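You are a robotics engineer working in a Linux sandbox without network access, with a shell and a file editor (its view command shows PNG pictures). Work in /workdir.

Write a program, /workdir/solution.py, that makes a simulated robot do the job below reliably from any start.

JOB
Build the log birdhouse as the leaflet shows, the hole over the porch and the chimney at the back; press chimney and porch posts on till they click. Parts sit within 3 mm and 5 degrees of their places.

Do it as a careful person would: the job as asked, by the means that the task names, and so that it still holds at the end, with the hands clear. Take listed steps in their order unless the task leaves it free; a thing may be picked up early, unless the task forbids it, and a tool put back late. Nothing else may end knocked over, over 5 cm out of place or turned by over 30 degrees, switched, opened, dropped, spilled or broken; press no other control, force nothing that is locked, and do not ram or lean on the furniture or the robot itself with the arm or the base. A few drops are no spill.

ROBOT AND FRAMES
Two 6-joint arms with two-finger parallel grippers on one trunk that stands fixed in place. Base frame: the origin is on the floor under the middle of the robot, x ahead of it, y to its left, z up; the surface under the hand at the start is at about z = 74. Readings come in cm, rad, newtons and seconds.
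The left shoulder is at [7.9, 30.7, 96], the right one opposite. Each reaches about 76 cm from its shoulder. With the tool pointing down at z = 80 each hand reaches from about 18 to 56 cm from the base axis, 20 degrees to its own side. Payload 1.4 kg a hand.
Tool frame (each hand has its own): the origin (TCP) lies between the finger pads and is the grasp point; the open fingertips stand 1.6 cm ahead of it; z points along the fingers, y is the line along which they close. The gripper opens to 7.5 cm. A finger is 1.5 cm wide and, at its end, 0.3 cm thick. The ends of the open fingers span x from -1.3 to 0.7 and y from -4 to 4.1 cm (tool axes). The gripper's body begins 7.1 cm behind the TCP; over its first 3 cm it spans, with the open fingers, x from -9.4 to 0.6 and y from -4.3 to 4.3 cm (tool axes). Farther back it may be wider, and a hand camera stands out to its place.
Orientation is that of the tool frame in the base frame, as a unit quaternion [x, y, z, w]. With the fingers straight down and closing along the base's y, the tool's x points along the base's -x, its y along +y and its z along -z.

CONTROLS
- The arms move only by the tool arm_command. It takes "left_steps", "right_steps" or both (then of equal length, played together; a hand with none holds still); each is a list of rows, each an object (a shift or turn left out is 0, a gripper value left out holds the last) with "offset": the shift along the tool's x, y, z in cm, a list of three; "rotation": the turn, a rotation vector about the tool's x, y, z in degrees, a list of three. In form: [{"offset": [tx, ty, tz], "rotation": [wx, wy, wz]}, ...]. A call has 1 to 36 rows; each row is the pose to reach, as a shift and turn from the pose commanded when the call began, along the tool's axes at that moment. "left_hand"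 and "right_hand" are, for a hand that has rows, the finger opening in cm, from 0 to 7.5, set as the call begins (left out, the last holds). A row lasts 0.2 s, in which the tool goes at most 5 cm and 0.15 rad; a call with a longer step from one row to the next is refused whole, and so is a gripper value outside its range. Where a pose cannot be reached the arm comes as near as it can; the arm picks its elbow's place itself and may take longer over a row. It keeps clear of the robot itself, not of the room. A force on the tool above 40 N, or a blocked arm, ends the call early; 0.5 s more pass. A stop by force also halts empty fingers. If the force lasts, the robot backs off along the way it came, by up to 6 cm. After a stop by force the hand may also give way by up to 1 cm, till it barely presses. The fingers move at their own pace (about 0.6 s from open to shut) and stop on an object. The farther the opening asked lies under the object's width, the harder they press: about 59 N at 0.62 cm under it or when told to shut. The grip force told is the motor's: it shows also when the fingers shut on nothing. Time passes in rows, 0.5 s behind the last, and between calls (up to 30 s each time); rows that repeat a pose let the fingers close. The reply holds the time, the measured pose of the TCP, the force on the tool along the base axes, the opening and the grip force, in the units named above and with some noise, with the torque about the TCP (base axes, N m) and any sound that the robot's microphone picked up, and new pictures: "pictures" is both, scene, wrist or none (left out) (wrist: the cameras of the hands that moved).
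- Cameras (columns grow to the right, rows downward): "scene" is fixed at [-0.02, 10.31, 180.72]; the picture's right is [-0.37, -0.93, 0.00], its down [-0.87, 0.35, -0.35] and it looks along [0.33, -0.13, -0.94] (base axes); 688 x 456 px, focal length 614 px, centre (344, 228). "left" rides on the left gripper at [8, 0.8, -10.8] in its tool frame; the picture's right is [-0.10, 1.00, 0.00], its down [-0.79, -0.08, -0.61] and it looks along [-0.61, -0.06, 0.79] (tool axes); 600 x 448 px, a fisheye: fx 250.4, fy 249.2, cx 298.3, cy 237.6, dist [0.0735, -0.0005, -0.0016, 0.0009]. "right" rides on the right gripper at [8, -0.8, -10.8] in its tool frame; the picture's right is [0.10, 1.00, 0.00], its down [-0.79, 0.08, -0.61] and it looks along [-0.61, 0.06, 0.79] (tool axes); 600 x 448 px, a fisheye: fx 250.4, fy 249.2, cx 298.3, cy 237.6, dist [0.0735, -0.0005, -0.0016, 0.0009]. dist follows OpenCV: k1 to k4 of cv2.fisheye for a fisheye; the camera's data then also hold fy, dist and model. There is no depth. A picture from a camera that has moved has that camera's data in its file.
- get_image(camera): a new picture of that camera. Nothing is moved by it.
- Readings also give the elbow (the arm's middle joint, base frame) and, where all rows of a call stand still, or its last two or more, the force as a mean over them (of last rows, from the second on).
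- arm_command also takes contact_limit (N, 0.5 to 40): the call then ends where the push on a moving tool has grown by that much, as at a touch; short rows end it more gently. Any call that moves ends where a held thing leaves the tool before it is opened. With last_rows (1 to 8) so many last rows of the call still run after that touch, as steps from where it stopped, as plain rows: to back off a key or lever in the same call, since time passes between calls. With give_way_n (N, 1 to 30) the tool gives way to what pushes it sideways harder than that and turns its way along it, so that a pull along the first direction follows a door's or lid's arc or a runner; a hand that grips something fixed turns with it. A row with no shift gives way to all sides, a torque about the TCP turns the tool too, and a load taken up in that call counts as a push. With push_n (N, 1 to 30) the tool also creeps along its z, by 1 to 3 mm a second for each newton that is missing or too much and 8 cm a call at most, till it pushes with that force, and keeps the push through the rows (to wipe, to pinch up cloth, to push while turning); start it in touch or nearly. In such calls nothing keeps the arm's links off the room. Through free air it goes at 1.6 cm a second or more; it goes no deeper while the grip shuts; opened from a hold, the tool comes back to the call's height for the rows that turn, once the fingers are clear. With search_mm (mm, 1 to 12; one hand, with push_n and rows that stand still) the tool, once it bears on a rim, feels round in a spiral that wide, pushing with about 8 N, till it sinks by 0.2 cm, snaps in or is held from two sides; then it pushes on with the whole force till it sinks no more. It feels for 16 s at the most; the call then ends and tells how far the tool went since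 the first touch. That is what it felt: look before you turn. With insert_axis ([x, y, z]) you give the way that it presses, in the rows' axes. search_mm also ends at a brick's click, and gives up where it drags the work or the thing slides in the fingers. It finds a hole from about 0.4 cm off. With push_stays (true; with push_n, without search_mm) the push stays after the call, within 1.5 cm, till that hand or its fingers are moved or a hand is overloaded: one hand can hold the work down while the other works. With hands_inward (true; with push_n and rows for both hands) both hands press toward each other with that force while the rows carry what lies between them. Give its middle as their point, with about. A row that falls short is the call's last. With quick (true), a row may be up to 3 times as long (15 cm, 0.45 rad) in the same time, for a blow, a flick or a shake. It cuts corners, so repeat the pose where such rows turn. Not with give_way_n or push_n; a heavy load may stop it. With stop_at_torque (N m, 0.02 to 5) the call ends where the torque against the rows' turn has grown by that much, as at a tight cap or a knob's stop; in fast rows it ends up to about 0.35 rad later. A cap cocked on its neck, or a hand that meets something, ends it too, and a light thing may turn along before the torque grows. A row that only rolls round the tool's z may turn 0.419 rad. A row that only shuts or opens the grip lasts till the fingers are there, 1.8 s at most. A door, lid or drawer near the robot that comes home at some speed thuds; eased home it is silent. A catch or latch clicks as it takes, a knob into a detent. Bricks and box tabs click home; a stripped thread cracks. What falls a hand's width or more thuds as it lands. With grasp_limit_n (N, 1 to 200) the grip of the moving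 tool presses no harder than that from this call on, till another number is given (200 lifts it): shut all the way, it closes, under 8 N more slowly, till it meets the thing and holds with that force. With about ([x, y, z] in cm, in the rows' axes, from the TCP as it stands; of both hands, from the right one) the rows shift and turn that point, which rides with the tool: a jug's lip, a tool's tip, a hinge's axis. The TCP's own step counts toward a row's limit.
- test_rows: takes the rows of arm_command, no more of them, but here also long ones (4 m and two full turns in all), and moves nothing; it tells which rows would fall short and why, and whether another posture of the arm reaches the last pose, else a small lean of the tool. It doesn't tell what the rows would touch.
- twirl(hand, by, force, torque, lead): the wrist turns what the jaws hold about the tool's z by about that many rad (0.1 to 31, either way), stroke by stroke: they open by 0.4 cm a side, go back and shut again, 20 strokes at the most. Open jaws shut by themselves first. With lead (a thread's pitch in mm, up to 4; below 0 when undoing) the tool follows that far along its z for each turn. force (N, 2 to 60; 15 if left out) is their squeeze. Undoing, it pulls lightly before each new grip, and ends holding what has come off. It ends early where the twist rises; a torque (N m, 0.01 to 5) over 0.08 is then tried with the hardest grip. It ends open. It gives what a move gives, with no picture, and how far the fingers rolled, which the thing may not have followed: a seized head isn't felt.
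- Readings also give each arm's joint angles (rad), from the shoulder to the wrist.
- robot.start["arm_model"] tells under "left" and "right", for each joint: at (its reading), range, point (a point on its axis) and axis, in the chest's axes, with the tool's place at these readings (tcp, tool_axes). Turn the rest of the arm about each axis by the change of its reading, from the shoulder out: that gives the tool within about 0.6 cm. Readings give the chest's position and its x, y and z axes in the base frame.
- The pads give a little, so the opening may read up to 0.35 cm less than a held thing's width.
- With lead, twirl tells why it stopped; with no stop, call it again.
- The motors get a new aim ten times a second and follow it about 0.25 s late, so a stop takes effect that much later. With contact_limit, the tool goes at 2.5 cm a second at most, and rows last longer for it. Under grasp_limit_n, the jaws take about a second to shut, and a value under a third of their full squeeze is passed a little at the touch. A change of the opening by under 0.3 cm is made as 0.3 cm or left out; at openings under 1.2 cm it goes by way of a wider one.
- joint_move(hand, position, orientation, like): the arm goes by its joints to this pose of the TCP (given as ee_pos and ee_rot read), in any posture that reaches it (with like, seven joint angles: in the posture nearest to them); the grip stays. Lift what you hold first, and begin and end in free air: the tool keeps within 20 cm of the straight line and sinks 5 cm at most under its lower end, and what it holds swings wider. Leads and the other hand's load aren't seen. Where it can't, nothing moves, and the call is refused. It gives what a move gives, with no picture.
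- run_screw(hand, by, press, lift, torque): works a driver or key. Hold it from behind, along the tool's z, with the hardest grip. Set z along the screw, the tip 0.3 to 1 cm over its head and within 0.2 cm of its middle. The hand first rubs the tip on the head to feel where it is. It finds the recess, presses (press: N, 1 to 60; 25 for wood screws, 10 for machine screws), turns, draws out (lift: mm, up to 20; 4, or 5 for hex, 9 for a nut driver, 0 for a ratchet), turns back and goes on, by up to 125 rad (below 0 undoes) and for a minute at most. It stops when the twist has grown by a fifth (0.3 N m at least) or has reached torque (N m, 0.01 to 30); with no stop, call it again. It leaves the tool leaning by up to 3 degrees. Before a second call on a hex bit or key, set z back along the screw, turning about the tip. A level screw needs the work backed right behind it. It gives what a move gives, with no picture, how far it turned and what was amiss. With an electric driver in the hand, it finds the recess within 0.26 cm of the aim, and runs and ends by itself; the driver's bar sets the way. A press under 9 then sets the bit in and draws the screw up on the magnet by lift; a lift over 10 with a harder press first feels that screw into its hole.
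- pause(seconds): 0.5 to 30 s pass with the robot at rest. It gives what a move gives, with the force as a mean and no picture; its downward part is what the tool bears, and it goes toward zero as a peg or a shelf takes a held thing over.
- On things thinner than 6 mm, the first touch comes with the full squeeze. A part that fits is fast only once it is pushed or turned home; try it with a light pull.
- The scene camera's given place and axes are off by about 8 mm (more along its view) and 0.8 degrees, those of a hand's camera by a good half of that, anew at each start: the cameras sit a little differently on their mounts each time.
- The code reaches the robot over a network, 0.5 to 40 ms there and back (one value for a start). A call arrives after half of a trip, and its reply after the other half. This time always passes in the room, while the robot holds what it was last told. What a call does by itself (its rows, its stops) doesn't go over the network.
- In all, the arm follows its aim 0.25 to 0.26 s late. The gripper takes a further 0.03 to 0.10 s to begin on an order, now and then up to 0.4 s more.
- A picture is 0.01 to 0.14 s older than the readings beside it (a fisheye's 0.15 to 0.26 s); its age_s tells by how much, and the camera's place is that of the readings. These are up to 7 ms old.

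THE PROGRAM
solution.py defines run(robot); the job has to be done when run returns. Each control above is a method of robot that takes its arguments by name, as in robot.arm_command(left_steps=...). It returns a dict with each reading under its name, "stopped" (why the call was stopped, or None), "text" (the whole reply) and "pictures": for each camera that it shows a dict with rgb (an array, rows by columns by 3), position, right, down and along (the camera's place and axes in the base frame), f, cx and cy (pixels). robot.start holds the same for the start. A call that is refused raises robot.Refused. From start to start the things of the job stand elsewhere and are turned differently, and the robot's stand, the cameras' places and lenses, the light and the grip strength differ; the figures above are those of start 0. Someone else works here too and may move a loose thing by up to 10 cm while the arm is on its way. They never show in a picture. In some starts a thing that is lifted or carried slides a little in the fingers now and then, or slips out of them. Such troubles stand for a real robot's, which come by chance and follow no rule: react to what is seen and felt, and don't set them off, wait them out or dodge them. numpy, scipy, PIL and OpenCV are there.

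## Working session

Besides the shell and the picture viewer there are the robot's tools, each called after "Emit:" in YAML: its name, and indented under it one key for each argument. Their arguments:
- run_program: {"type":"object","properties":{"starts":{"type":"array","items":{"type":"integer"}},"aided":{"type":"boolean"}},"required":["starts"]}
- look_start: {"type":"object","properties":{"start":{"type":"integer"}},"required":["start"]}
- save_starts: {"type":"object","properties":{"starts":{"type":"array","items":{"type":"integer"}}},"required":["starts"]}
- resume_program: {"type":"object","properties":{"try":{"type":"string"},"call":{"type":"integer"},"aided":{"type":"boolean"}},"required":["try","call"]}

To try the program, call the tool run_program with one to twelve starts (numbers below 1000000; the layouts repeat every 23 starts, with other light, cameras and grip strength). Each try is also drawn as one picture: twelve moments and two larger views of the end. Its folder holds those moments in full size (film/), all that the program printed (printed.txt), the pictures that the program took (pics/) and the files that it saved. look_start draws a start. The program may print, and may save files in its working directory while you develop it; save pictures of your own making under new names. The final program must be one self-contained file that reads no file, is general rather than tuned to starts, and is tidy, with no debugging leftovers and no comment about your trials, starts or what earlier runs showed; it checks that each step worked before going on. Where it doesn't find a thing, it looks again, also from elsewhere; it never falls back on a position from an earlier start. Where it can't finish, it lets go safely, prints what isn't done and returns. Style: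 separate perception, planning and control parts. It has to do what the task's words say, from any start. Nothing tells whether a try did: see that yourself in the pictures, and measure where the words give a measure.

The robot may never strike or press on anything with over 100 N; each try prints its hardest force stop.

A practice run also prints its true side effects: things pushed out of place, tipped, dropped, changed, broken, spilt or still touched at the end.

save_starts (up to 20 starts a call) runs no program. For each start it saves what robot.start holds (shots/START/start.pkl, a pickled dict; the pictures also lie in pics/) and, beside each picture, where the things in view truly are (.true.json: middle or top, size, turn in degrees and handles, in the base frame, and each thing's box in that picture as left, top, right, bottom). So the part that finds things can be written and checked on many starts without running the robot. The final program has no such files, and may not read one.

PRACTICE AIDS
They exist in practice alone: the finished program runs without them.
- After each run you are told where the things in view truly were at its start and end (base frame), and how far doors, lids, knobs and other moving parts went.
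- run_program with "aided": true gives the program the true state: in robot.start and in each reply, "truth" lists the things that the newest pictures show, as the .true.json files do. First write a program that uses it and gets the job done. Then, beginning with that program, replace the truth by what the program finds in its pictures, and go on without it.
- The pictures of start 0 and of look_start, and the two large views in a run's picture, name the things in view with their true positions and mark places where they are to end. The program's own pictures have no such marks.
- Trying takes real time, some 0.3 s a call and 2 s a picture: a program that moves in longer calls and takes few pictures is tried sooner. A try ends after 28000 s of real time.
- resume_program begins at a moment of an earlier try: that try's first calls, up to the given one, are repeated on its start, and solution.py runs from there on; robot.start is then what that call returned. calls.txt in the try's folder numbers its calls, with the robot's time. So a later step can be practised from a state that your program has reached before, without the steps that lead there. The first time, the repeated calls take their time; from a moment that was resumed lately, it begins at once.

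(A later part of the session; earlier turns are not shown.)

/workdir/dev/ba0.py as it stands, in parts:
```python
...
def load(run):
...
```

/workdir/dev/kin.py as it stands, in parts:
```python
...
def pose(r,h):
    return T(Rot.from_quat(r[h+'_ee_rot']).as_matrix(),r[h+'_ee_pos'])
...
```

```bash
cd /workdir; cat dev/vis0.py dev/mod0.py dev/ex.py
```

```text
import numpy as np, cv2
from scipy.spatial import ConvexHull
from kin import *
def skew(v): return np.array([[0,-v[2],v[1]],[v[2],0,-v[0]],[-v[1],v[0],0]])
def exp6(d): return T(Rot.from_rotvec(d[3:]).as_matrix(),d[:3])
def log6(M): return np.r_[M[:3,3],Rot.from_matrix(M[:3,:3]).as_rotvec()]
def app(M,P): return np.asarray(P)@M[:3,:3].T+M[:3,3]
class Pic:
    def __init__(s,p):
        s.rgb=p['rgb']; s.C0=T(Rot.from_matrix(np.array([p['right'],p['down'],p['along']]).T).as_matrix(),p['position']); s.C=s.C0.copy()
        s.f=np.array([p['f'],p.get('fy',p['f'])]); s.c=np.array([p['cx'],p['cy']])-0.5
        s.k=np.array(p['dist']) if p.get('model')=='fisheye' else None
        im=s.rgb.astype(np.float32)
        s.feat=cv2.GaussianBlur(np.dstack([im.mean(2),1.0*(im[...,0]-im[...,2]),1.5*(im[...,1]-(im[...,0]+im[...,2])/2)]),(0,0),0.6)
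    def proj_c(s,X):
        if s.k is None: return X[...,:2]/X[...,2:]*s.f+s.c
        r=np.hypot(X[...,0],X[...,1])+1e-9; th=np.arctan2(r,X[...,2]); t2=th*th
        td=th*(1+t2*(s.k[0]+t2*(s.k[1]+t2*(s.k[2]+t2*s.k[3]))))
        return X[...,:2]*(td/r)[...,None]*s.f+s.c
    def proj(s,P): return s.proj_c(app(inv(s.C),P))
    def ray_c(s,uv):
        m=(np.asarray(uv,float)-s.c)/s.f
        if s.k is None:
            v=np.concatenate([m,np.ones_like(m[...,:1])],-1); return v/np.linalg.norm(v,axis=-1,keepdims=True)
        td=np.linalg.norm(m,axis=-1)+1e-9; th=td.copy()
        for _ in range(8):
            t2=th*th; th=td/(1+t2*(s.k[0]+t2*(s.k[1]+t2*(s.k[2]+t2*s.k[3]))))
        return np.concatenate([m*(np.sin(th)/td)[...,None],np.cos(th)[...,None]],-1)
    def ray(s,uv): return s.ray_c(uv)@s.C[:3,:3].T
    def on_z(s,uv,z):
        d=s.ray(uv); return s.C[:3,3]+d*((z-s.C[2,3])/d[...,2])[...,None]
def planes(V):
    H=ConvexHull(V); E=np.unique(np.round(H.equations,5),axis=0)
    keep=[]
    for e in E:
        if not any(np.abs(e-k).max()<1e-3 for k in keep): keep.append(e)
    return np.array(keep)
class Model:
    def __init__(s,parts,rings=(),step=0.3,crease=55):
        s.V=[np.array(v,float) for v in parts]; s.PL=[planes(v) for v in s.V]
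        rows=[];s.edges=[]
        for k,(V,PL) in enumerate(zip(s.V,s.PL)):
            on=np.abs(V@PL[:,:3].T+PL[:,3])<1e-3
            for i in range(len(PL)):
                for j in range(i):
                    c=V[on[:,i]&on[:,j]]
                    if len(c)<2: continue
                    n1,n2=PL[i,:3],PL[j,:3]; t=np.cross(n1,n2); t/=np.linalg.norm(t)
                    a,b=c[np.argmin(c@t)],c[np.argmax(c@t)]; L=np.linalg.norm(b-a)
                    if L<0.15: continue
                    m=max(1,int(L/step)); P=a+(b-a)*((np.arange(m)+.5)/m)[:,None]
                    ok=np.ones(m,bool)
                    for u,v in((n1,n2),(n2,n1)):
                        d=v-u*(u@v); d/=np.linalg.norm(d); Q=P+0.02*d-0.004*u
                        for l,O in enumerate(s.PL):
                            if l!=k: ok&=(Q@O[:,:3].T+O[:,3]).max(1)>0
                    if ok.any():
                        for p in P[ok]: rows.append(np.r_[p,t,n1,n2,n1@n2<np.cos(np.radians(crease)),len(s.edges)])
                        s.edges.append((k,a,b,n1,n2))
        for c,n,r in rings:
            c=np.array(c,float);n=np.array(n,float); a=np.cross(n,[.3,.5,.7]);a/=np.linalg.norm(a);b=np.cross(n,a)
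            for ph in np.arange(12)*np.pi/6:
                e=a*np.cos(ph)+b*np.sin(ph); rows.append(np.r_[c+r*e,np.cross(n,e),n,n,2,len(s.edges)])
            s.edges.append((-1,c,c,n,n))
        R=np.array(rows); s.p,s.t,s.n1,s.n2,s.kind,s.id=R[:,:3],R[:,3:6],R[:,6:9],R[:,9:12],R[:,12].astype(int),R[:,13].astype(int)
        A=np.vstack(s.V); s.mid=(A.min(0)+A.max(0))/2; s.rad=np.linalg.norm(A-s.mid,axis=1).max(); s.box=(A.min(0),A.max(0))
        m=max(len(p) for p in s.PL); s.PA=np.array([np.vstack([p,np.tile(p[:1],(m-len(p),1))]) for p in s.PL])
    def hides(s,M,eye,P,grow=0.0,short=0.12):
        Mi=inv(M); e=app(Mi,eye); D=app(Mi,P)-e; L=np.linalg.norm(D,axis=1); U=D/L[:,None]
        with np.errstate(divide='ignore',invalid='ignore'):
            a=(s.box[0]-grow-e)/U; b=(s.box[1]+grow-e)/U
        t0=np.minimum(a,b).max(1); t1=np.maximum(a,b).min(1)
        near=np.flatnonzero((t0<t1)&(t0<L)&(t1>0)); out=np.zeros(len(P),bool)
        if len(near):
            den=np.einsum('nk,mpk->nmp',U[near],s.PA[...,:3]); num=-(s.PA[...,:3]@e+s.PA[...,3]-grow)
            t=num/np.where(np.abs(den)<1e-9,1e-9,den)
            t0=np.where(den<-1e-9,t,0).max(2); t1=np.where(den>=-1e-9,t,1e9).min(2)
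            out[near]=(t0<np.minimum(t1,L[near,None]-short)).any(1)
        return out
def prism(prof,axis,a,b):
    prof=np.array(prof,float)
    return np.vstack([np.insert(prof,axis,v,axis=1) for v in(a,b)])
def ngon(r,n=8,c=(0,0)):
    a=(np.arange(n)+.5)*2*np.pi/n; return np.c_[np.cos(a),np.sin(a)]*r/np.cos(np.pi/n)+c
def box(x0,x1,y0,y1,z0,z1): return prism([(x0,y0),(x1,y0),(x1,y1),(x0,y1)],2,z0,z1)
def lathe(c,rz,n=12): return np.vstack([np.insert(ngon(r,n,c),2,z,axis=1) for r,z in rz])
def visible(pic,k,scene,mask=None):
    m,M=scene[k]; eye=pic.C[:3,3]; e=app(inv(M),eye); v=e-m.p; v/=np.linalg.norm(v,axis=1)[:,None]
    a=(v*m.n1).sum(1); b=(v*m.n2).sum(1); hi=np.maximum(a,b); lo=np.minimum(a,b)
    ok=(hi>0)&((lo<=0)|((m.kind>0)&(lo>0.25)))
    idx=np.flatnonzero(ok); P=app(M,m.p[idx]); uv=pic.proj(P); H,W=pic.rgb.shape[:2]
    ok=(uv>4).all(1)&(uv<[W-5,H-5]).all(1)&(np.linalg.norm(uv-pic.c,axis=1)<292)
    if mask is not None: ok[ok]=~mask[uv[ok,1].astype(int),uv[ok,0].astype(int)]
    idx=idx[ok];P=P[ok]
    for j,(o,O) in enumerate(scene):
        if not len(idx): break
        h=o.hides(O,eye,P,-0.01 if j==k else 0.05,0.05 if j==k else 0.3); idx=idx[~h];P=P[~h]
    return idx
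def measure(pic,P,Tn,reach,sig):
    uv=pic.proj(P); t=pic.proj(P+0.01*Tn)-uv; t/=np.linalg.norm(t,axis=1)[:,None]+1e-12; n=np.c_[-t[:,1],t[:,0]]
    o=np.arange(-reach-1.5,reach+1.6,0.5); pr=0
    for w in(-1.2,0,1.2):
        G=(uv[:,None]+o[None,:,None]*n[:,None]+w*t[:,None]).astype(np.float32)
        pr=pr+cv2.remap(pic.feat,G[...,0],G[...,1],cv2.INTER_CUBIC,borderMode=cv2.BORDER_REPLICATE)/3
    g=np.linalg.norm(pr[:,2:]-pr[:,:-2],axis=2); o=o[1:-1]
    pk=(g[:,1:-1]>=g[:,:-2])&(g[:,1:-1]>g[:,2:])
    sc=np.where(pk,g[:,1:-1],0)*np.exp(-0.5*(o[1:-1]/sig)**2); j=sc.argmax(1)+1; i=np.arange(len(P))
    a,b,c=g[i,j-1],g[i,j],g[i,j+1]; d=o[j]+0.25*(a-c)/np.minimum(a-2*b+c,-1e-6)
    b=np.where(sc.max(1)>0,b,0)
    return uv+n*np.clip(d,-reach-1,reach+1)[:,None],n,b
def dproj(pic,X,n):
    u=pic.proj_c(X); return np.stack([((pic.proj_c(X+1e-4*e)-u)*n).sum(1)/1e-4 for e in np.eye(3)],1),u
def draw(pic,scene,sc=2,mask=None,col=(255,0,255)):
    im=cv2.resize(pic.rgb[...,::-1],None,fx=sc,fy=sc,interpolation=cv2.INTER_CUBIC)
    for k,(m,M) in enumerate(scene):
        i=visible(pic,k,scene,mask)
        for u in pic.proj(app(M,m.p[i])): cv2.circle(im,tuple(int(round(x*16)) for x in (u+.5)*sc-.5),12,col,-1,cv2.LINE_AA,4)
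    return im
from vis0 import *
PAR=dict(c=.45,cv=.42,nt=1.1,hl=5.5,hs=4.2,rh=.34,wz=.45,PT=1.5,YC=2.4,rd=.3,rt=.15,zt=10.48,px=5.05,py=-7.75,pz=1.,rp=.3,ge=.85,gt=7.34,sh=1.1)
def octa(P): c=P['c'];v=P['cv']; return [(1,1-v),(1-c,1),(c-1,1),(-1,1-v),(-1,v-1),(c-1,-1),(1-c,-1),(1,v-1)]
def log_model(P,L,h):
    NT=P['nt']; O=octa(P); w=P['wz']; W=[(1,w),(-1,w),(-1,-w),(1,-w)]
    parts=[prism(O,0,-h+NT,h-NT)]+[prism(p,0,s*a,s*b) for s in(1,-1) for p,a,b in((O,h+NT,L),(W,h-NT,h+NT))]
    return Model(parts,[((s*h,0,z*w),(0,0,z),P['rh']) for s in(1,-1) for z in(1,-1)])
def floor_model(P):
    PT,YC,NT,hl,hs=[P[k] for k in('PT','YC','nt','hl','hs')]; c=P['c']; sh=P['sh']
    parts=[box(-8.5,8.5,-9.6,9.6,0,PT)]
    half=np.array([(1,0),(1,sh-P['cv']),(1-c,sh),(c-1,sh),(-1,sh-P['cv']),(-1,0)]); low=np.array([(1,0),(1,.5),(-1,.5),(-1,0)])
    for sx in(1,-1):
        o=np.array([sx*hl,PT])
        parts.append(prism(half+o,1,YC-hs+NT,YC+hs-NT))
        for sy in(1,-1):
            parts+=[prism(half+o,1,YC+sy*(hs+NT),YC+sy*6.5),prism(low+o,1,YC+sy*(hs-NT),YC+sy*(hs+NT))]
            parts.append(lathe((sx*hl,YC+sy*hs),[(P['rd'],PT+.4),(P['rd'],P['zt']),(P['rt'],10.8)]))
        parts.append(lathe((sx*P['px'],P['py']),[(P['rp'],PT-.1),(P['rp'],PT+P['pz']-.2),(.2,PT+P['pz'])]))
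    return Model(parts)
def gable_model(P): return Model([prism([(-7.8,0),(7.8,0),(7.8,P['ge']),(0,P['gt']),(-7.8,P['ge'])],1,-.8,.8)])
BUILD=dict(long=lambda P:log_model(P,7.8,P['hl']),short=lambda P:log_model(P,6.5,P['hs']),floor=floor_model,gable=gable_model)
def build(P,B=BUILD):
    M={k:f(P) for k,f in B.items()}
    for k in M: M[k].name=k
    return M
def derivs(P,M,keys,B=BUILD):
    for n,m in M.items():
        m.dp=np.zeros((len(m.p),3,len(keys)))
        for j,k in enumerate(keys):
            o=B[n]({**P,k:P[k]+.004})
            if len(o.p)==len(m.p) and np.allclose(o.p,m.p): continue
            EA=np.array([np.r_[e[1],e[2],e[3]+e[4]] for e in o.edges]); EB=np.array([np.r_[e[2],e[1],e[3]+e[4]] for e in o.edges]); EE=np.vstack([EA,EB])
            for e,(kk,a,b,n1,n2) in enumerate(m.edges):
                s=m.id==e
                if kk<0:
                    m.dp[s,:,j]=(o.p[o.kind==2]-m.p[m.kind==2])[s[m.kind==2]]/.004; continue
                f=EE[np.argmin(np.abs(EE-np.r_[a,b,n1+n2]).sum(1))]; u=((m.p[s]-a)@(b-a)/((b-a)@(b-a)))[:,None]
                d=((1-u)*(f[:3]-a)+u*(f[3:6]-b))/.004
                if np.abs(d).max()<20: m.dp[s,:,j]=d
MOD=build(PAR); LONG,SHORT,FLOOR,GABLE=[MOD[k] for k in('long','short','floor','gable')]
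def truth_scene(things):
    S=[]
    for t in things:
        n=t['name']; c=np.array(t['centre'],float)
        m=FLOOR if 'floor' in n else GABLE if 'gable' in n else LONG if 'long' in n else SHORT if 'short' in n else None
        if m is None: continue
        if m in(FLOOR,GABLE): c[2]=74
        S.append((m,T(rz(t['yaw']),c)))
    return S
import sys,time,pickle
sys.path.insert(0,'/workdir/dev')
from kin import *
np.set_printoptions(precision=2,suppress=True,linewidth=160)
class Arm:
    def __init__(s,robot,h):
        s.r=robot;s.h=h;s.last=robot.start;s.cmd=pose(robot.start,h);s.K=Geo(robot.start,h);s.D=[]
    def go(s,G,hand=None,hold=0,line=False,v=4.,quiet=True,**kw):
        if line:
            D=inv(s.cmd)@G; rv=Rot.from_matrix(D[:3,:3]).as_rotvec(); n=int(max(1,np.ceil(np.linalg.norm(D[:3,3])/v),np.ceil(np.linalg.norm(rv)/.13)))
            path=[s.cmd@T(Rot.from_rotvec(rv*k/n).as_matrix(),D[:3,3]*k/n) for k in range(1,n+1)]
        else:
            a=s.K.ik(s.cmd)[0]; b,sl=s.K.ik(G); assert sl>0 and (b>s.K.lo).all() and (b<s.K.hi).all(),(b,sl)
            n=1
            while True:
                path=s.K.chain(a+(b-a)*np.linspace(0,1,n+1)[:,None])[0]
                if np.linalg.norm(np.diff(path[:,:3,3],axis=0),axis=1).max()<v and max(Rot.from_matrix(path[i,:3,:3].T@path[i+1,:3,:3]).magnitude() for i in range(n))<.135: break
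                n+=1
            path=list(path[1:])
        path+=[G]*hold
        while path:
            ch,path=path[:20],path[20:]; Ci=inv(s.cmd)
            rows=[{'offset':(Ci@P)[:3,3].tolist(),'rotation':np.degrees(Rot.from_matrix((Ci@P)[:3,:3]).as_rotvec()).tolist()} for P in ch]
            a={s.h+'_steps':rows}
            if hand is not None: a[s.h+'_hand']=hand
            r=s.r.arm_command(**a,**kw); s.last=r; s.cmd=ch[-1].copy(); P=pose(r,s.h)
            if r['stopped'] or np.linalg.norm(P[:3,3]-s.cmd[:3,3])>1.5:
                print('ABNORMAL',[l for l in r['text'].split('\n') if not l.startswith(('left_','right_','chest'))],[k for k in r if not k.startswith(('left_','right_','chest'))]); s.cmd=P; break
        if not quiet: print(s.h,'t %.1f'%r['t'],'goal',G[:3,3],'err',P[:3,3]-G[:3,3],np.degrees(Rot.from_matrix(P[:3,:3]@G[:3,:3].T).as_rotvec()),'F',r[s.h+'_ft_force'],r.get(s.h+'_mean force'),'w',r[s.h+'_width'])
        return r
    def snap(a,tag,cam=None):
        r=a.r.get_image(camera=cam or a.h)
        a.D.append(dict(tag=tag,h=a.h,cam=cam or a.h,pic=r['pictures'][cam or a.h],read={k:v for k,v in a.last.items() if k not in('pictures','text','truth')},truth=r.get('truth'),cmd=a.cmd))
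```

```bash
cd /workdir; cat dev/ba0.py dev/pf.py dev/kfit2.py dev/crop.py dev/mont.py; cat solution.py; ls start0 start0/pics shots/0 shots/0/pics pics | head -60
```

```text
from mod0 import *
import pickle
np.set_printoptions(precision=2,suppress=True,linewidth=170)
def grip_mask(pics):
    A=np.array([p.rgb.max(2) for p in pics]).astype(float)
    m=(np.percentile(A,90,axis=0)<135)&(np.arange(448)[:,None]>170)
    m=cv2.morphologyEx(m.astype(np.uint8),cv2.MORPH_CLOSE,np.ones((9,9)))
    m[380:]=1
    return cv2.dilate(m,np.ones((9,9)))>0
def coarse(pic,S,mask):
    f=pic.feat; ch=np.hypot(f[...,1]+10,f[...,2])/(f[...,0]+20); ch=np.where((f[...,1]>0)|(f[...,2]>15),ch,0); W=cv2.GaussianBlur(np.clip(ch/0.3,0,1).astype(np.float32),(0,0),2)
    P=[];w=[]
    for m,M in S:
        if m in(LONG,SHORT):
            L=m.box[1][0]
            for x in np.linspace(-L+.5,L-.5,12):
                P+=[app(M,[x,0,0]),app(M,[x,1.8,0]),app(M,[x,-1.8,0])]; w+=[1,-.5,-.5]
            for s in(1,-1): P+=[app(M,[s*(L-.5),0,0]),app(M,[s*(L+1),0,0])]; w+=[3,-3]
        if m is FLOOR:
            for s in(1,-1):
                for u in np.linspace(-8,8,10): P+=[app(M,[s*8,u,1]),app(M,[s*9.5,u,0]),app(M,[u,s*9.1,1]),app(M,[u,s*10.6,0])]; w+=[1,-1,1,-1]
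    P=np.array(P);w=np.array(w); uv=pic.proj(P); ok=(uv>20).all(1)&(uv<[580,380]).all(1)&(np.linalg.norm(uv-pic.c,axis=1)<270); ok[ok]=~mask[uv[ok,1].astype(int),uv[ok,0].astype(int)]
    P=P[ok];w=w[ok]
    def sc(C):
        uv=pic.proj_c(app(inv(C),P)).astype(np.float32); return cv2.remap(W,uv[None,:,0],uv[None,:,1],cv2.INTER_LINEAR)[0]@w
    for st,n in((1.2,3),(0.5,2)):
        g=np.radians(np.arange(-n,n+1)*st)
        pic.C=max((pic.C@exp6(np.r_[0,0,0,a,b,c]) for a in g for b in g for c in g),key=sc)
def observe(pic,S,mask,reach,sig,maxd=45):
    O=[]
    for k,(m,M) in enumerate(S):
        if np.linalg.norm(app(M,m.mid)-pic.C[:3,3])>maxd: continue
        i=visible(pic,k,S,mask)
        if len(i)<5: continue
        uv,n,g=measure(pic,app(M,m.p[i]),m.t[i]@M[:3,:3].T,reach,sig); ok=g>5
        O.append((k,i[ok],uv[ok],n[ok],g[ok]))
    return O
def lin(pic,S,o,scale):
    k,i,uv,n,g=o; m,M=S[k]; X=app(inv(pic.C)@M,m.p[i]); D,u=dproj(pic,X,n); r=((uv-u)*n).sum(1)
    w=np.minimum(g/25,1)**2/(1+(r/scale)**2)**2/0.5**2*0.2
    Jc=-np.c_[D,np.cross(X,D)]; Do=D@(inv(pic.C)@M)[:3,:3]; Jo=np.c_[Do,np.cross(m.p[i],Do)]
    return r,w,Jc,Jo
def fit_cam(pic,S,mask,sched=((8,5,4),(5,3,2),(3,2,1.2),(2,1.2,.8))):
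    for reach,sig,scale in sched:
        O=observe(pic,S,mask,reach,sig)
        for it in range(3):
            H=np.diag([1/1.**2]*3+[1/.06**2]*3); b=-H@log6(inv(pic.C0)@pic.C)
            for o in O:
                r,w,Jc,_=lin(pic,S,o,scale); H=H+Jc.T*w@Jc; b=b+Jc.T@(w*r)
            pic.C=pic.C@exp6(np.linalg.solve(H,b))
    pic.H=H
    r=np.concatenate([lin(pic,S,o,1)[0] for o in O]); return len(r),np.mean(np.abs(r)<.7)
def ba(pics,S,masks,S0,rounds=3):
    n=len(pics)
    for rd in range(rounds):
        OO=[observe(p,S,m,2,1.2) for p,m in zip(pics,masks)]
        for it in range(2):
            N=6*(n+len(S)); H=np.zeros((N,N)); b=np.zeros(N)
            for j,(p,O) in enumerate(zip(pics,OO)):
                a=slice(6*j,6*j+6); H[a,a]+=np.diag([1]*3+[300]*3)
                for o in O:
                    r,w,Jc,Jo=lin(p,S,o,.8); ix=np.r_[6*j:6*j+6,6*(n+o[0]):6*(n+o[0])+6]; J=np.c_[Jc,Jo]
                    H[np.ix_(ix,ix)]+=J.T*w@J; b[ix]+=J.T@(w*r)
            for k in range(len(S)):
                a=slice(6*(n+k),6*(n+k)+6); W=np.diag(1/np.array([.03,.03,.001,.0001,.0001,.006])**2); H[a,a]+=W; b[a]-=W@log6(inv(S0[k][1])@S[k][1])
            d=np.linalg.solve(H,b).reshape(-1,6)
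            for j,p in enumerate(pics): p.C=p.C@exp6(d[j])
            S[:]=[(m,M@exp6(d[n+k])) for k,(m,M) in enumerate(S)]
    return OO
def edge_report(pics,S,OO,models):
    for name,mod in models.items():
        acc={}
        for p,O in zip(pics,OO):
            for o in O:
                if S[o[0]][0] is not mod: continue
                r,w,Jc,Jo=lin(p,S,o,1.5)
                for e in np.unique(mod.id[o[1]]):
                    s=mod.id[o[1]]==e; J=Jo[s,:3]; a=acc.setdefault(e,[np.eye(3)*30,np.zeros(3),0]); a[0]=a[0]+J.T*w[s]@J; a[1]=a[1]+J.T@(w[s]*r[s]); a[2]+=s.sum()
        print(name)
        for e,(H,b,c) in sorted(acc.items()):
            if c>60: print('  ',mod.edges[e][1],mod.edges[e][2],'shift',np.linalg.solve(H,b),c)
def load(run):
    d=pickle.load(open(f'/workdir/runs/{run}/data.pkl','rb')); S=truth_scene(d['start']['truth']); D=[]
    for x in d['D']:
        if x['tag']!='cal': continue
        if np.linalg.norm(pose(x['read'],x['h'])[:3,3]-x['cmd'][:3,3])>1: 
            if x['h']=='right': break
            continue
        x['P']=Pic(x['pic']); D.append(x)
    mk={h:grip_mask([x['P'] for x in D if x['h']==h]) for h in('left','right')}
    return d,S,D,mk
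if __name__=='__main__':
    import sys
    d,S,D,mk=load(sys.argv[1]); S0=list(S); G=[]
    for x in D:
        p=x['P']; coarse(p,S,mk[x['h']]); q=fit_cam(p,S,mk[x['h']]); x['q']=q
        if q[1]>.55 and q[0]>300: G.append(x)
    print(len(G),len(D),[round(x['q'][1],2) for x in D])
    OO=ba([x['P'] for x in G],S,[mk[x['h']] for x in G],S0)
    pickle.dump(dict(start=d['start'],S=[M for m,M in S],G=[dict(h=x['h'],C=x['P'].C,C0=x['P'].C0,read=x['read'],H=x['P'].H,i=[y is x for y in d['D']].index(True)) for x in G]),open(f'/workdir/runs/{sys.argv[1]}/ba.pkl','wb'))
    if len(sys.argv)>2:
        edge_report([x['P'] for x in G],S,OO,dict(floor=FLOOR,long=LONG,gable=GABLE))
        ims=[draw(G[k]['P'],S,1.5,mk[G[k]['h']]) for k in(3,7,-12,-7)]
        cv2.imwrite('/tmp/m1.png',np.vstack([np.hstack(ims[:2]),np.hstack(ims[2:])]))
from ba0 import *
def pfit(sets,P,keys,B=BUILD,rounds=4,maxd=30,camw=(1,300),free=None):
    # sets: list of (pics,masks,S,S0)
    for rd in range(rounds):
        M=build(P,B); derivs(P,M,keys,B); K=len(keys); HK=np.eye(K)*100; bK=np.zeros(K); keep=[]; R=[]
        for pics,masks,S,S0 in sets:
            S[:]=[(M.get(m.name,m),X) for m,X in S]; n=len(pics); N=6*(n+len(S)); H=np.zeros((N+K,N+K)); b=np.zeros(N+K)
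            for j,(p,mk) in enumerate(zip(pics,masks)):
                a=slice(6*j,6*j+6); H[a,a]+=np.diag([camw[0]]*3+[camw[1]]*3)
                for o in observe(p,S,mk,3 if rd<2 else 2,2 if rd<2 else 1.2,maxd):
                    r,w,Jc,Jo=lin(p,S,o,1.5 if rd<2 else .8); m=S[o[0]][0]; R.append(r)
                    Jp=np.einsum('nk,nkj->nj',Jo[:,:3],m.dp[o[1]]) if m.name in M else np.zeros((len(r),K))
                    ix=np.r_[6*j:6*j+6,6*(n+o[0]):6*(n+o[0])+6,N:N+K]; J=np.c_[Jc,Jo,Jp]
                    H[np.ix_(ix,ix)]+=J.T*w@J; b[ix]+=J.T@(w*r)
            for k in range(len(S)):
                sg=np.array([.03,.03,.001,.0001,.0001,.006]) if S[k][0].name in BUILD else np.array([1,1,.001,.0001,.0001,.2])
                if free and S[k][0].name in free: sg=np.array(free[S[k][0].name])
                a=slice(6*(n+k),6*(n+k)+6); W=np.diag(1/sg**2); H[a,a]+=W
                if S[k][0].name in BUILD: b[a]-=W@log6(inv(S0[k][1])@S[k][1])
            X=np.linalg.solve(H[:N,:N],np.c_[H[:N,N:],b[:N]]); HK+=H[N:,N:]-H[N:,:N]@X[:,:K]; bK+=b[N:]-H[N:,:N]@X[:,K]; keep.append(X)
        dk=np.linalg.solve(HK,bK)
        for (pics,masks,S,S0),X in zip(sets,keep):
            d=(X[:,K]-X[:,:K]@dk).reshape(-1,6); n=len(pics)
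            for j,p in enumerate(pics): p.C=p.C@exp6(d[j])
            S[:]=[(m,Y@exp6(d[n+k])) for k,(m,Y) in enumerate(S)]
        for k,v in zip(keys,dk): P[k]=round(float(P[k]+v),3)
        R=np.concatenate(R); print(round(np.mean(np.abs(R)<.7),3),len(R),{k:P[k] for k in keys})
    M=build(P,B)
    for pics,masks,S,S0 in sets: S[:]=[(M.get(m.name,m),X) for m,X in S]
def loadba(run):
    d,S,D,mk=load(run); B=pickle.load(open(f'/workdir/runs/{run}/ba.pkl','rb')); S0=list(S); S=[(m,M) for (m,_),M in zip(S,B['S'])]; pics=[]
    for g in B['G']:
        p=Pic(d['D'][g['i']]['pic']); p.C=g['C']; pics.append(p)
    return pics,[mk[g['h']] for g in B['G']],S,S0
if __name__=='__main__':
    sets=[loadba(r) for r in('005_start1','005_start12')]
    P=dict(PAR); pfit(sets,P,list(P),rounds=7)
    pickle.dump(sets[0][2],open('/tmp/S.pkl','wb'))
from mod0 import *
import pickle
from scipy.optimize import least_squares
np.set_printoptions(precision=2,suppress=True,linewidth=200)
def grav(K,q):
    E,J,P=K.fk(q,True); W=J[3:].T
    coms=[(2,(P[1]+P[2])/2,1.0),(3,(P[2]+P[3])/2,1.0),(5,P[4],0.6),(6,app(E,[-4.4,0,-10]),0.7)]
    tau=np.zeros(6)
    for n,c,m in coms:
        for i in range(n): tau[i]+=np.cross(c-P[i],[0,0,-9.81*m])@W[i]/100
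    return tau
def cols(K,q,C,tau,dirn):
    E,J,P=K.fk(q,True); W=J[3:].T; c=C[:3,3]; out={}
    tw=lambda w,p:np.r_[np.cross(w,c-p),w]
    out['dq']=[tw(W[i],P[i]) for i in range(6)]
    out['M']=[np.r_[C[:3,i],0,0,0] for i in range(3)]+[np.r_[0,0,0,C[:3,i]] for i in range(3)]
    out['k']=[tw(W[i],P[i])*tau[i] for i in range(1,5)]
    out['sg']=[tw(W[i],P[i])*np.tanh(tau[i]/.03) for i in (3,4,5)]
    out['bl']=[tw(W[i],P[i])*dirn[i] for i in range(6)]
    out['bt']=[np.r_[e,0,0,0] for e in np.eye(3)]
    out['br']=[tw(e,P[0]) for e in np.eye(3)[:2]]
    out['len']=[np.r_[(P[i+1]-P[i])/np.linalg.norm(P[i+1]-P[i]),0,0,0] for i in(1,2,3)]
    out['gain']=[tw(W[i],P[i])*(q[i]-K.at[i]) for i in range(6)]
    out['tcp']=[np.r_[np.cross(W[i],E[:3,3]-P[i]),0,0,0] for i in range(6)]
    return out
for run in('005_start1','005_start12','005_start14','005_start0'):
    B=pickle.load(open(f'/workdir/runs/{run}/ba.pkl','rb'))
    for h in('left','right'):
        G=[g for g in B['G'] if g['h']==h]
        if len(G)<12 or (run,h)==('005_start14','right'): continue
        K=Kin(B['start'],h); 
        Q=[K.ik(pose(g['read'],h),np.array(g['read'][h+'_joint angles'])[[0,1,3,4,5,6]])[0] for g in G]
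        CS=[cols(K,q,g['C0'],grav(K,q),np.sign(q-Q[i-1])) for i,(g,q) in enumerate(zip(G,Q))]
        Y=np.array([np.r_[g['C'][:3,3]-g['C0'][:3,3],Rot.from_matrix(g['C'][:3,:3]@g['C0'][:3,:3].T).as_rotvec()] for g in G]); w=np.r_[10,10,10,[57.3*4]*3]
        for ks in(['dq','M'],['dq','M','bt'],['dq','M','bt','k'],['dq','M','bt','k','bl'],['dq','M','bt','k','sg'],['dq','M','bt','k','len'],['dq','M','bt','k','br'],['dq','M','bt','k','gain']):
            A=np.array([np.array(sum([c[k] for k in ks],[])).T for c in CS]); A2=(A*w[:,None]).reshape(-1,A.shape[2]); y=(Y*w).ravel()
            o=least_squares(lambda x:np.r_[A2@x-y,x*.5],np.zeros(A.shape[2]),jac=lambda x:np.vstack([A2,np.eye(len(x))*.5]),loss='soft_l1',x_scale='jac'); r=o.fun[:len(y)].reshape(-1,6); r[:,3:]/=4; n=len(CS[0][ks[-1]])
            print(run,h,ks[2:],np.sqrt((r**2).mean(0)),o.x[-n:]*(1 if ks[-1] in('bt','len','M') else 57.3), np.degrees(o.x[:6]) if len(ks)==3 else '')
from pf import *
def virt(p,P,half,n=380):
    eye=p.C[:3,3]; z=P-eye; d=np.linalg.norm(z); z=z/d; x=np.cross(z,[0,0,1]); x/=np.linalg.norm(x); y=np.cross(z,x)
    g=(np.arange(n)+.5)/n*2*half-half; W=P+g[None,:,None]*x+g[:,None,None]*y; uv=p.proj(W).astype(np.float32)
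    return cv2.remap(p.rgb[...,::-1],uv[...,0],uv[...,1],cv2.INTER_CUBIC),W
def best(pics,masks,P,k,r=3):
    L=[]
    for i,(p,m) in enumerate(zip(pics,masks)):
        uv=p.proj(P+np.array([[0,0,0],[r,0,0],[-r,0,0],[0,r,0],[0,-r,0]]))
        if (uv>10).all() and (uv<[590,440]).all() and (np.linalg.norm(uv-p.c,axis=1)<290).all() and not m[uv[:,1].astype(int),uv[:,0].astype(int)].any(): L.append((np.linalg.norm(P-p.C[:3,3]),i))
    return [i for _,i in sorted(L)[:k]]
if __name__=='__main__':
    rows=[]
    for run,P in(('005_start1',[55,-23,79]),('005_start12',[50,-27,79]),('005_start14',[51,-25,79])):
        pics,masks,S,S0=loadba(run); P=np.array(P,float); I=best(pics,masks,P,5,5); print(I)
        rows.append(np.hstack(([virt(pics[i],P,15)[0] for i in I]+[np.zeros((380,380,3),np.uint8)]*5)[:5]))
    cv2.imwrite('/tmp/m1.png',np.vstack(rows))
import sys, cv2, numpy as np
def mont(files,out,cols=2,scale=1.0):
    ims=[cv2.imread(f) for f in files]
    h=max(i.shape[0] for i in ims); w=max(i.shape[1] for i in ims)
    rows=(len(ims)+cols-1)//cols
    M=np.zeros((rows*h,cols*w,3),np.uint8)
    for k,i in enumerate(ims):
        i=i.copy(); cv2.putText(i,files[k].replace('pics/','')[-30:],(3,14),0,0.5,(0,0,255),1)
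        M[k//cols*h:k//cols*h+i.shape[0],k%cols*w:k%cols*w+i.shape[1]]=i
    if scale!=1: M=cv2.resize(M,None,fx=scale,fy=scale,interpolation=cv2.INTER_AREA if scale<1 else cv2.INTER_CUBIC)
    cv2.imwrite(out,M)
if __name__=='__main__':
    mont(sys.argv[4:],sys.argv[1],int(sys.argv[2]),float(sys.argv[3]))
import sys,os
sys.path.insert(0,'/workdir/dev')
from ex import *
def run(robot):
    L,R=Arm(robot,'left'),Arm(robot,'right')
    R.go(T(down(0,0),[45,-9,89]),hand=7.5)
    L.go(T(down(-50,30),[26,14,95]),hand=2.0,hold=3)
    for roll in(0,90,-70):
        L.go(T(down(-55,55)@rz(roll),[42,0.5,88.5]),hold=3); R.go(R.cmd); R.snap('o'); R.snap('s','scene')
    pickle.dump(dict(start=robot.start,D=R.D),open('data.pkl','wb'))
pics:

shots/0:
pics
start.pkl

shots/0/pics:
000_left.json
000_left.png
000_left.true.json
000_right.json
000_right.png
000_right.true.json
000_scene.json
000_scene.png
000_scene.true.json

start0:
pics

start0/pics:
000_left.json
000_left.png
000_right.json
000_right.png
000_scene.json
000_scene.png
```

View /workdir/start0/pics/000_scene.png

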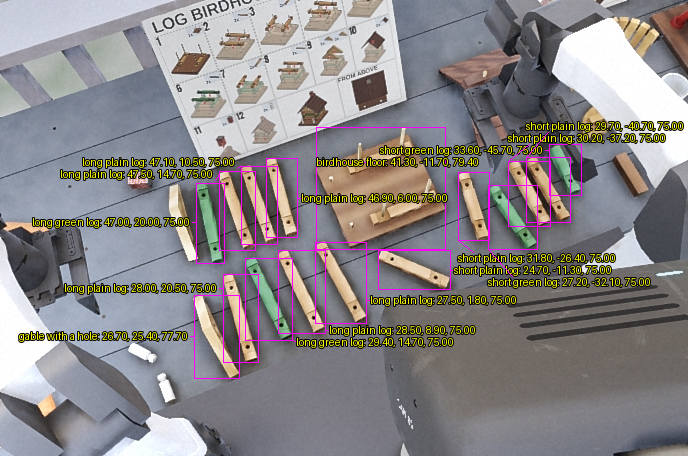

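View /workdir/start0/pics/000_left.png

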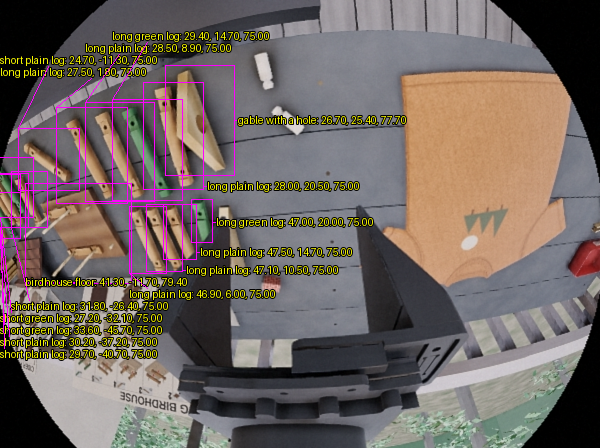

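View /workdir/start0/pics/000_right.png

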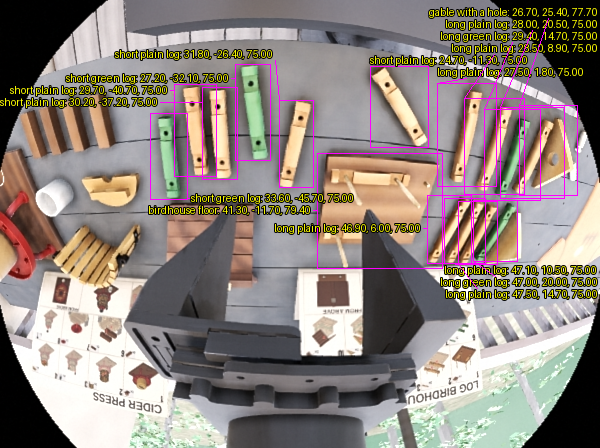

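```bash
cd /workdir/dev; cat > /tmp/a.py <<'E'
import sys; sys.path.insert(0,'/workdir/dev')
from ba0 import *
d=pickle.load(open('/workdir/runs/005_start1/data.pkl','rb'))
F=[x for x in d['D'] if x['tag']=='fing']
print([(x['h'],x['read'][x['h']+'_width']) for x in F])
ims=[]
for x in [F[0],F[2]]:
    im=x['pic']['rgb'][180:448,130:500,::-1].astype(np.float32)/255
    im=(im**0.6*255).astype(np.uint8)
    im=cv2.resize(im,None,fx=3.5,fy=3.5,interpolation=cv2.INTER_CUBIC)
    for u in range(140,500,20): cv2.putText(im,str(u),(int((u-130+.5)*3.5)-12,12),0,.4,(0,0,255),1); cv2.line(im,(int((u-130+.5)*3.5),14),(int((u-130+.5)*3.5),22),(0,0,255))
    for v in range(200,448,20): cv2.putText(im,str(v),(0,int((v-180+.5)*3.5)+4),0,.4,(0,0,255),1); cv2.line(im,(26,int((v-180+.5)*3.5)),(34,int((v-180+.5)*3.5)),(0,0,255))
    ims.append(im)
cv2.imwrite('/tmp/m1.png',ims[0]); cv2.imwrite('/tmp/m2.png',ims[1])
E
python3 /tmp/a.py
```

```text
[('left', 7.5), ('left', 5.0), ('left', 3.0), ('left', 1.5), ('left', 0.0), ('right', 7.5), ('right', 5.0), ('right', 3.0), ('right', 1.5), ('right', 0.0)]
```

View /tmp/m1.png

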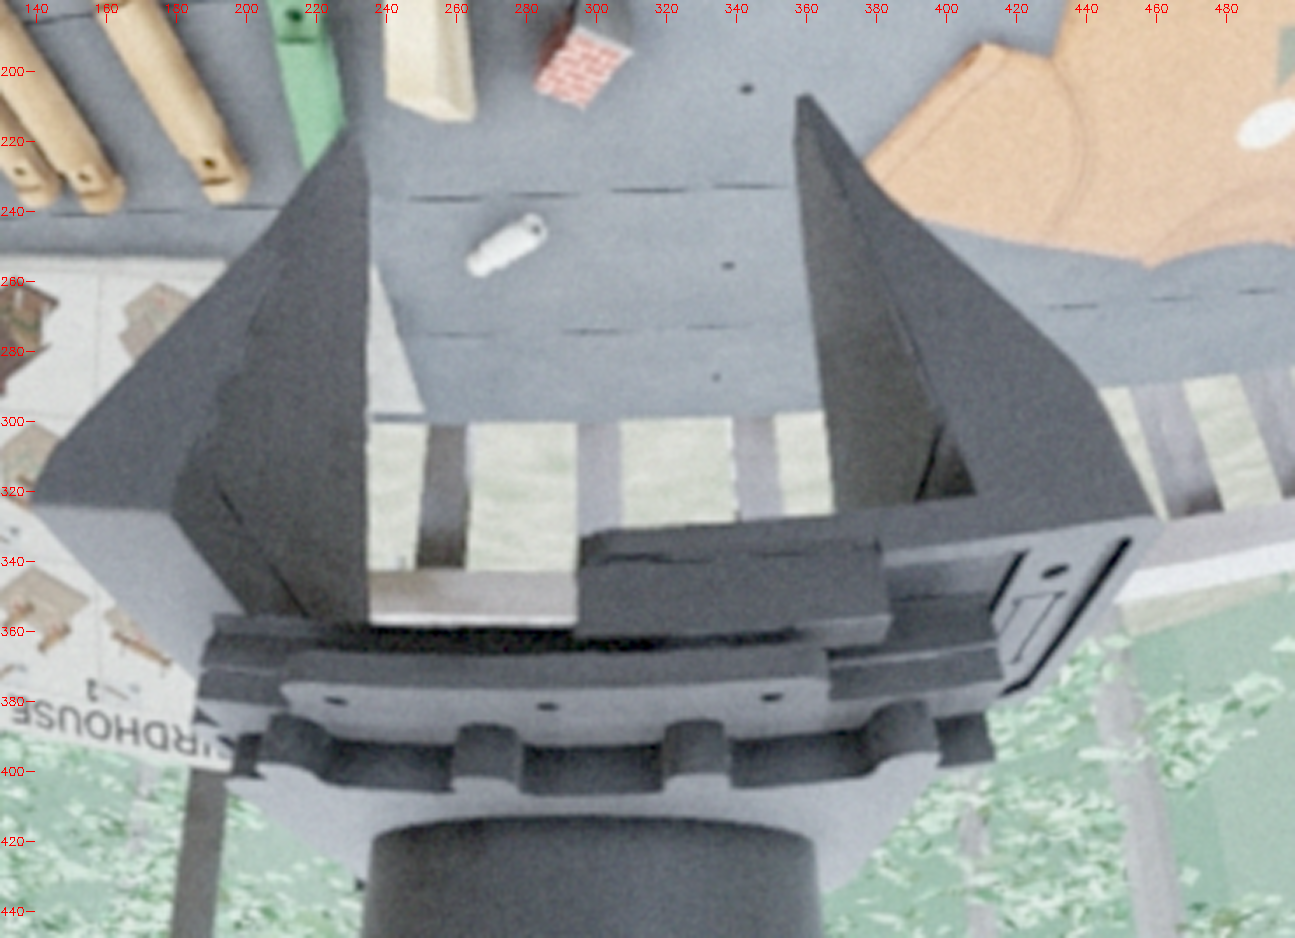

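View /tmp/m2.png

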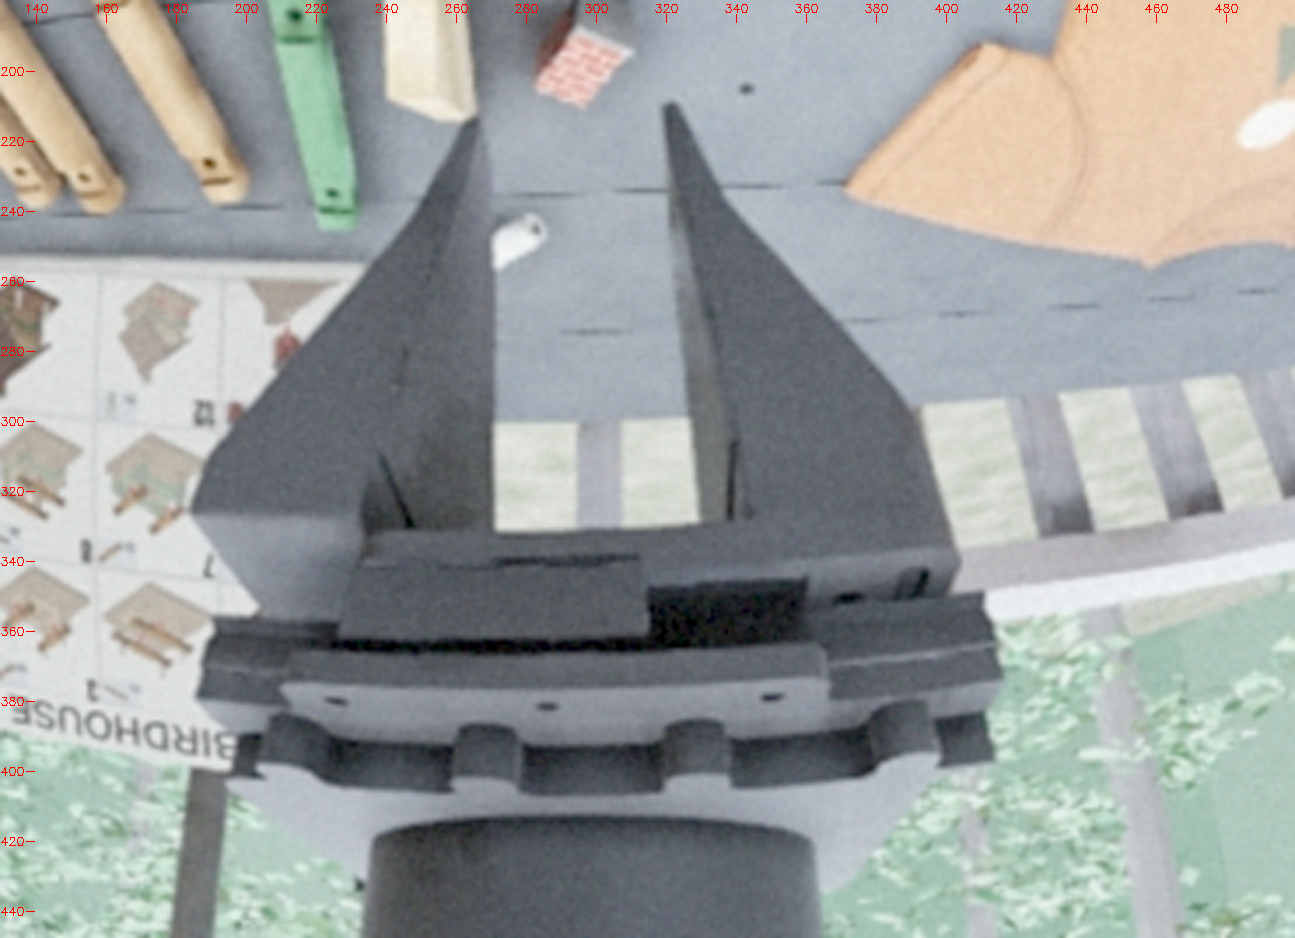

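```bash
cd /workdir/dev; cat > /tmp/a.py <<'E'
import sys; sys.path.insert(0,'/workdir/dev')
from ba0 import *
d=pickle.load(open('/workdir/runs/005_start1/data.pkl','rb'))
F=[x for x in d['D'] if x['tag']=='fing']
x=F[0]; p=Pic(x['pic']); p.C=inv(pose(x['read'],'left'))@p.C; print(p.C)
def ony(uv,y):
    r=p.ray(np.array(uv,float)); return p.C[:3,3]+r*((y-p.C[1,3])/r[1])
for uv in [(228,216),(232,217),(235,230),(235,290),(235,357),(200,275),(178,326),(200,354)]: print(uv,ony(uv,-3.75))
for uv in [(357,207),(356,220),(360,270),(368,326),(378,245),(398,300),(408,320)]: print(uv,ony(uv,3.75))
def tri(a,b,dy):
    r1=p.ray(np.array(a,float)); r2=p.ray(np.array(b,float)); t=np.linalg.lstsq(np.c_[r1,-r2],[0,dy,0],rcond=None)[0]; return p.C[:3,3]+r1*t[0]
print('L base outer',tri((139,324),(184,326),-2.25),'L kink2',tri((147,307),(191,308),-2.25),'L kink1',tri((205,246),(246,243),-2.25),'tip',tri((228,216),(264,214),-2.25), 'inner base',tri((178,326),(232,327),-2.25))
print('R base outer',tri((461,327),(404,336),2.25),'R kink2',tri((441,288),(391,294),2.25),'R kink1',tri((381,234),(337,238),2.25),'tip',tri((361,207),(323,209),2.25),'rack',tri((296,334),(233,333),2.25),tri((384,362),(315,362),2.25))
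d=pickle.load(open('/workdir/runs/008_start1/data.pkl','rb'))
ims=[cv2.resize(x['pic']['rgb'][:330,100:500,::-1],None,fx=1.6,fy=1.6,interpolation=cv2.INTER_CUBIC) for x in d['D'] if x['tag']=='o']
cv2.imwrite('/tmp/m1.png',np.hstack(ims))
E
python3 /tmp/a.py
```

```text
[[ -0.1   -0.79  -0.61   8.06]
 [  1.    -0.08  -0.06   0.85]
 [  0.    -0.61   0.79 -10.87]
 [  0.     0.     0.     1.  ]]
(228, 216) [ 1.05 -3.75  0.63]
(232, 217) [ 0.61 -3.75  1.18]
(235, 230) [-0.24 -3.75  1.04]
(235, 290) [-2.36 -3.75 -1.84]
(235, 357) [-4.26 -3.75 -5.04]
(200, 275) [ 1.39 -3.75 -4.24]
(178, 326) [ 1.58 -3.75 -6.78]
(200, 354) [-0.4  -3.75 -6.79]
(357, 207) [-0.19  3.75  2.42]
(356, 220) [-1.26  3.75  2.55]
(360, 270) [-3.77  3.75  0.42]
(368, 326) [-5.15  3.75 -2.98]
(378, 245) [ 0.74  3.75 -2.44]
(398, 300) [ 0.74  3.75 -5.57]
(408, 320) [ 1.02  3.75 -6.62]
L base outer [ 0.25 -6.67 -5.93] L kink2 [ 0.34 -6.58 -5.08] L kink1 [ 0.47 -4.77 -1.19] tip [ 0.39 -4.18  1.71] inner base [ 0.44 -4.56 -6.05]
R base outer [ 0.2   6.   -6.77] R kink2 [-0.01  6.09 -4.69] R kink1 [ 0.31  4.29 -1.11] tip [0.29 3.82 1.61] rack [ 0.43  0.04 -6.42] [ 0.15  2.87 -7.59]
```

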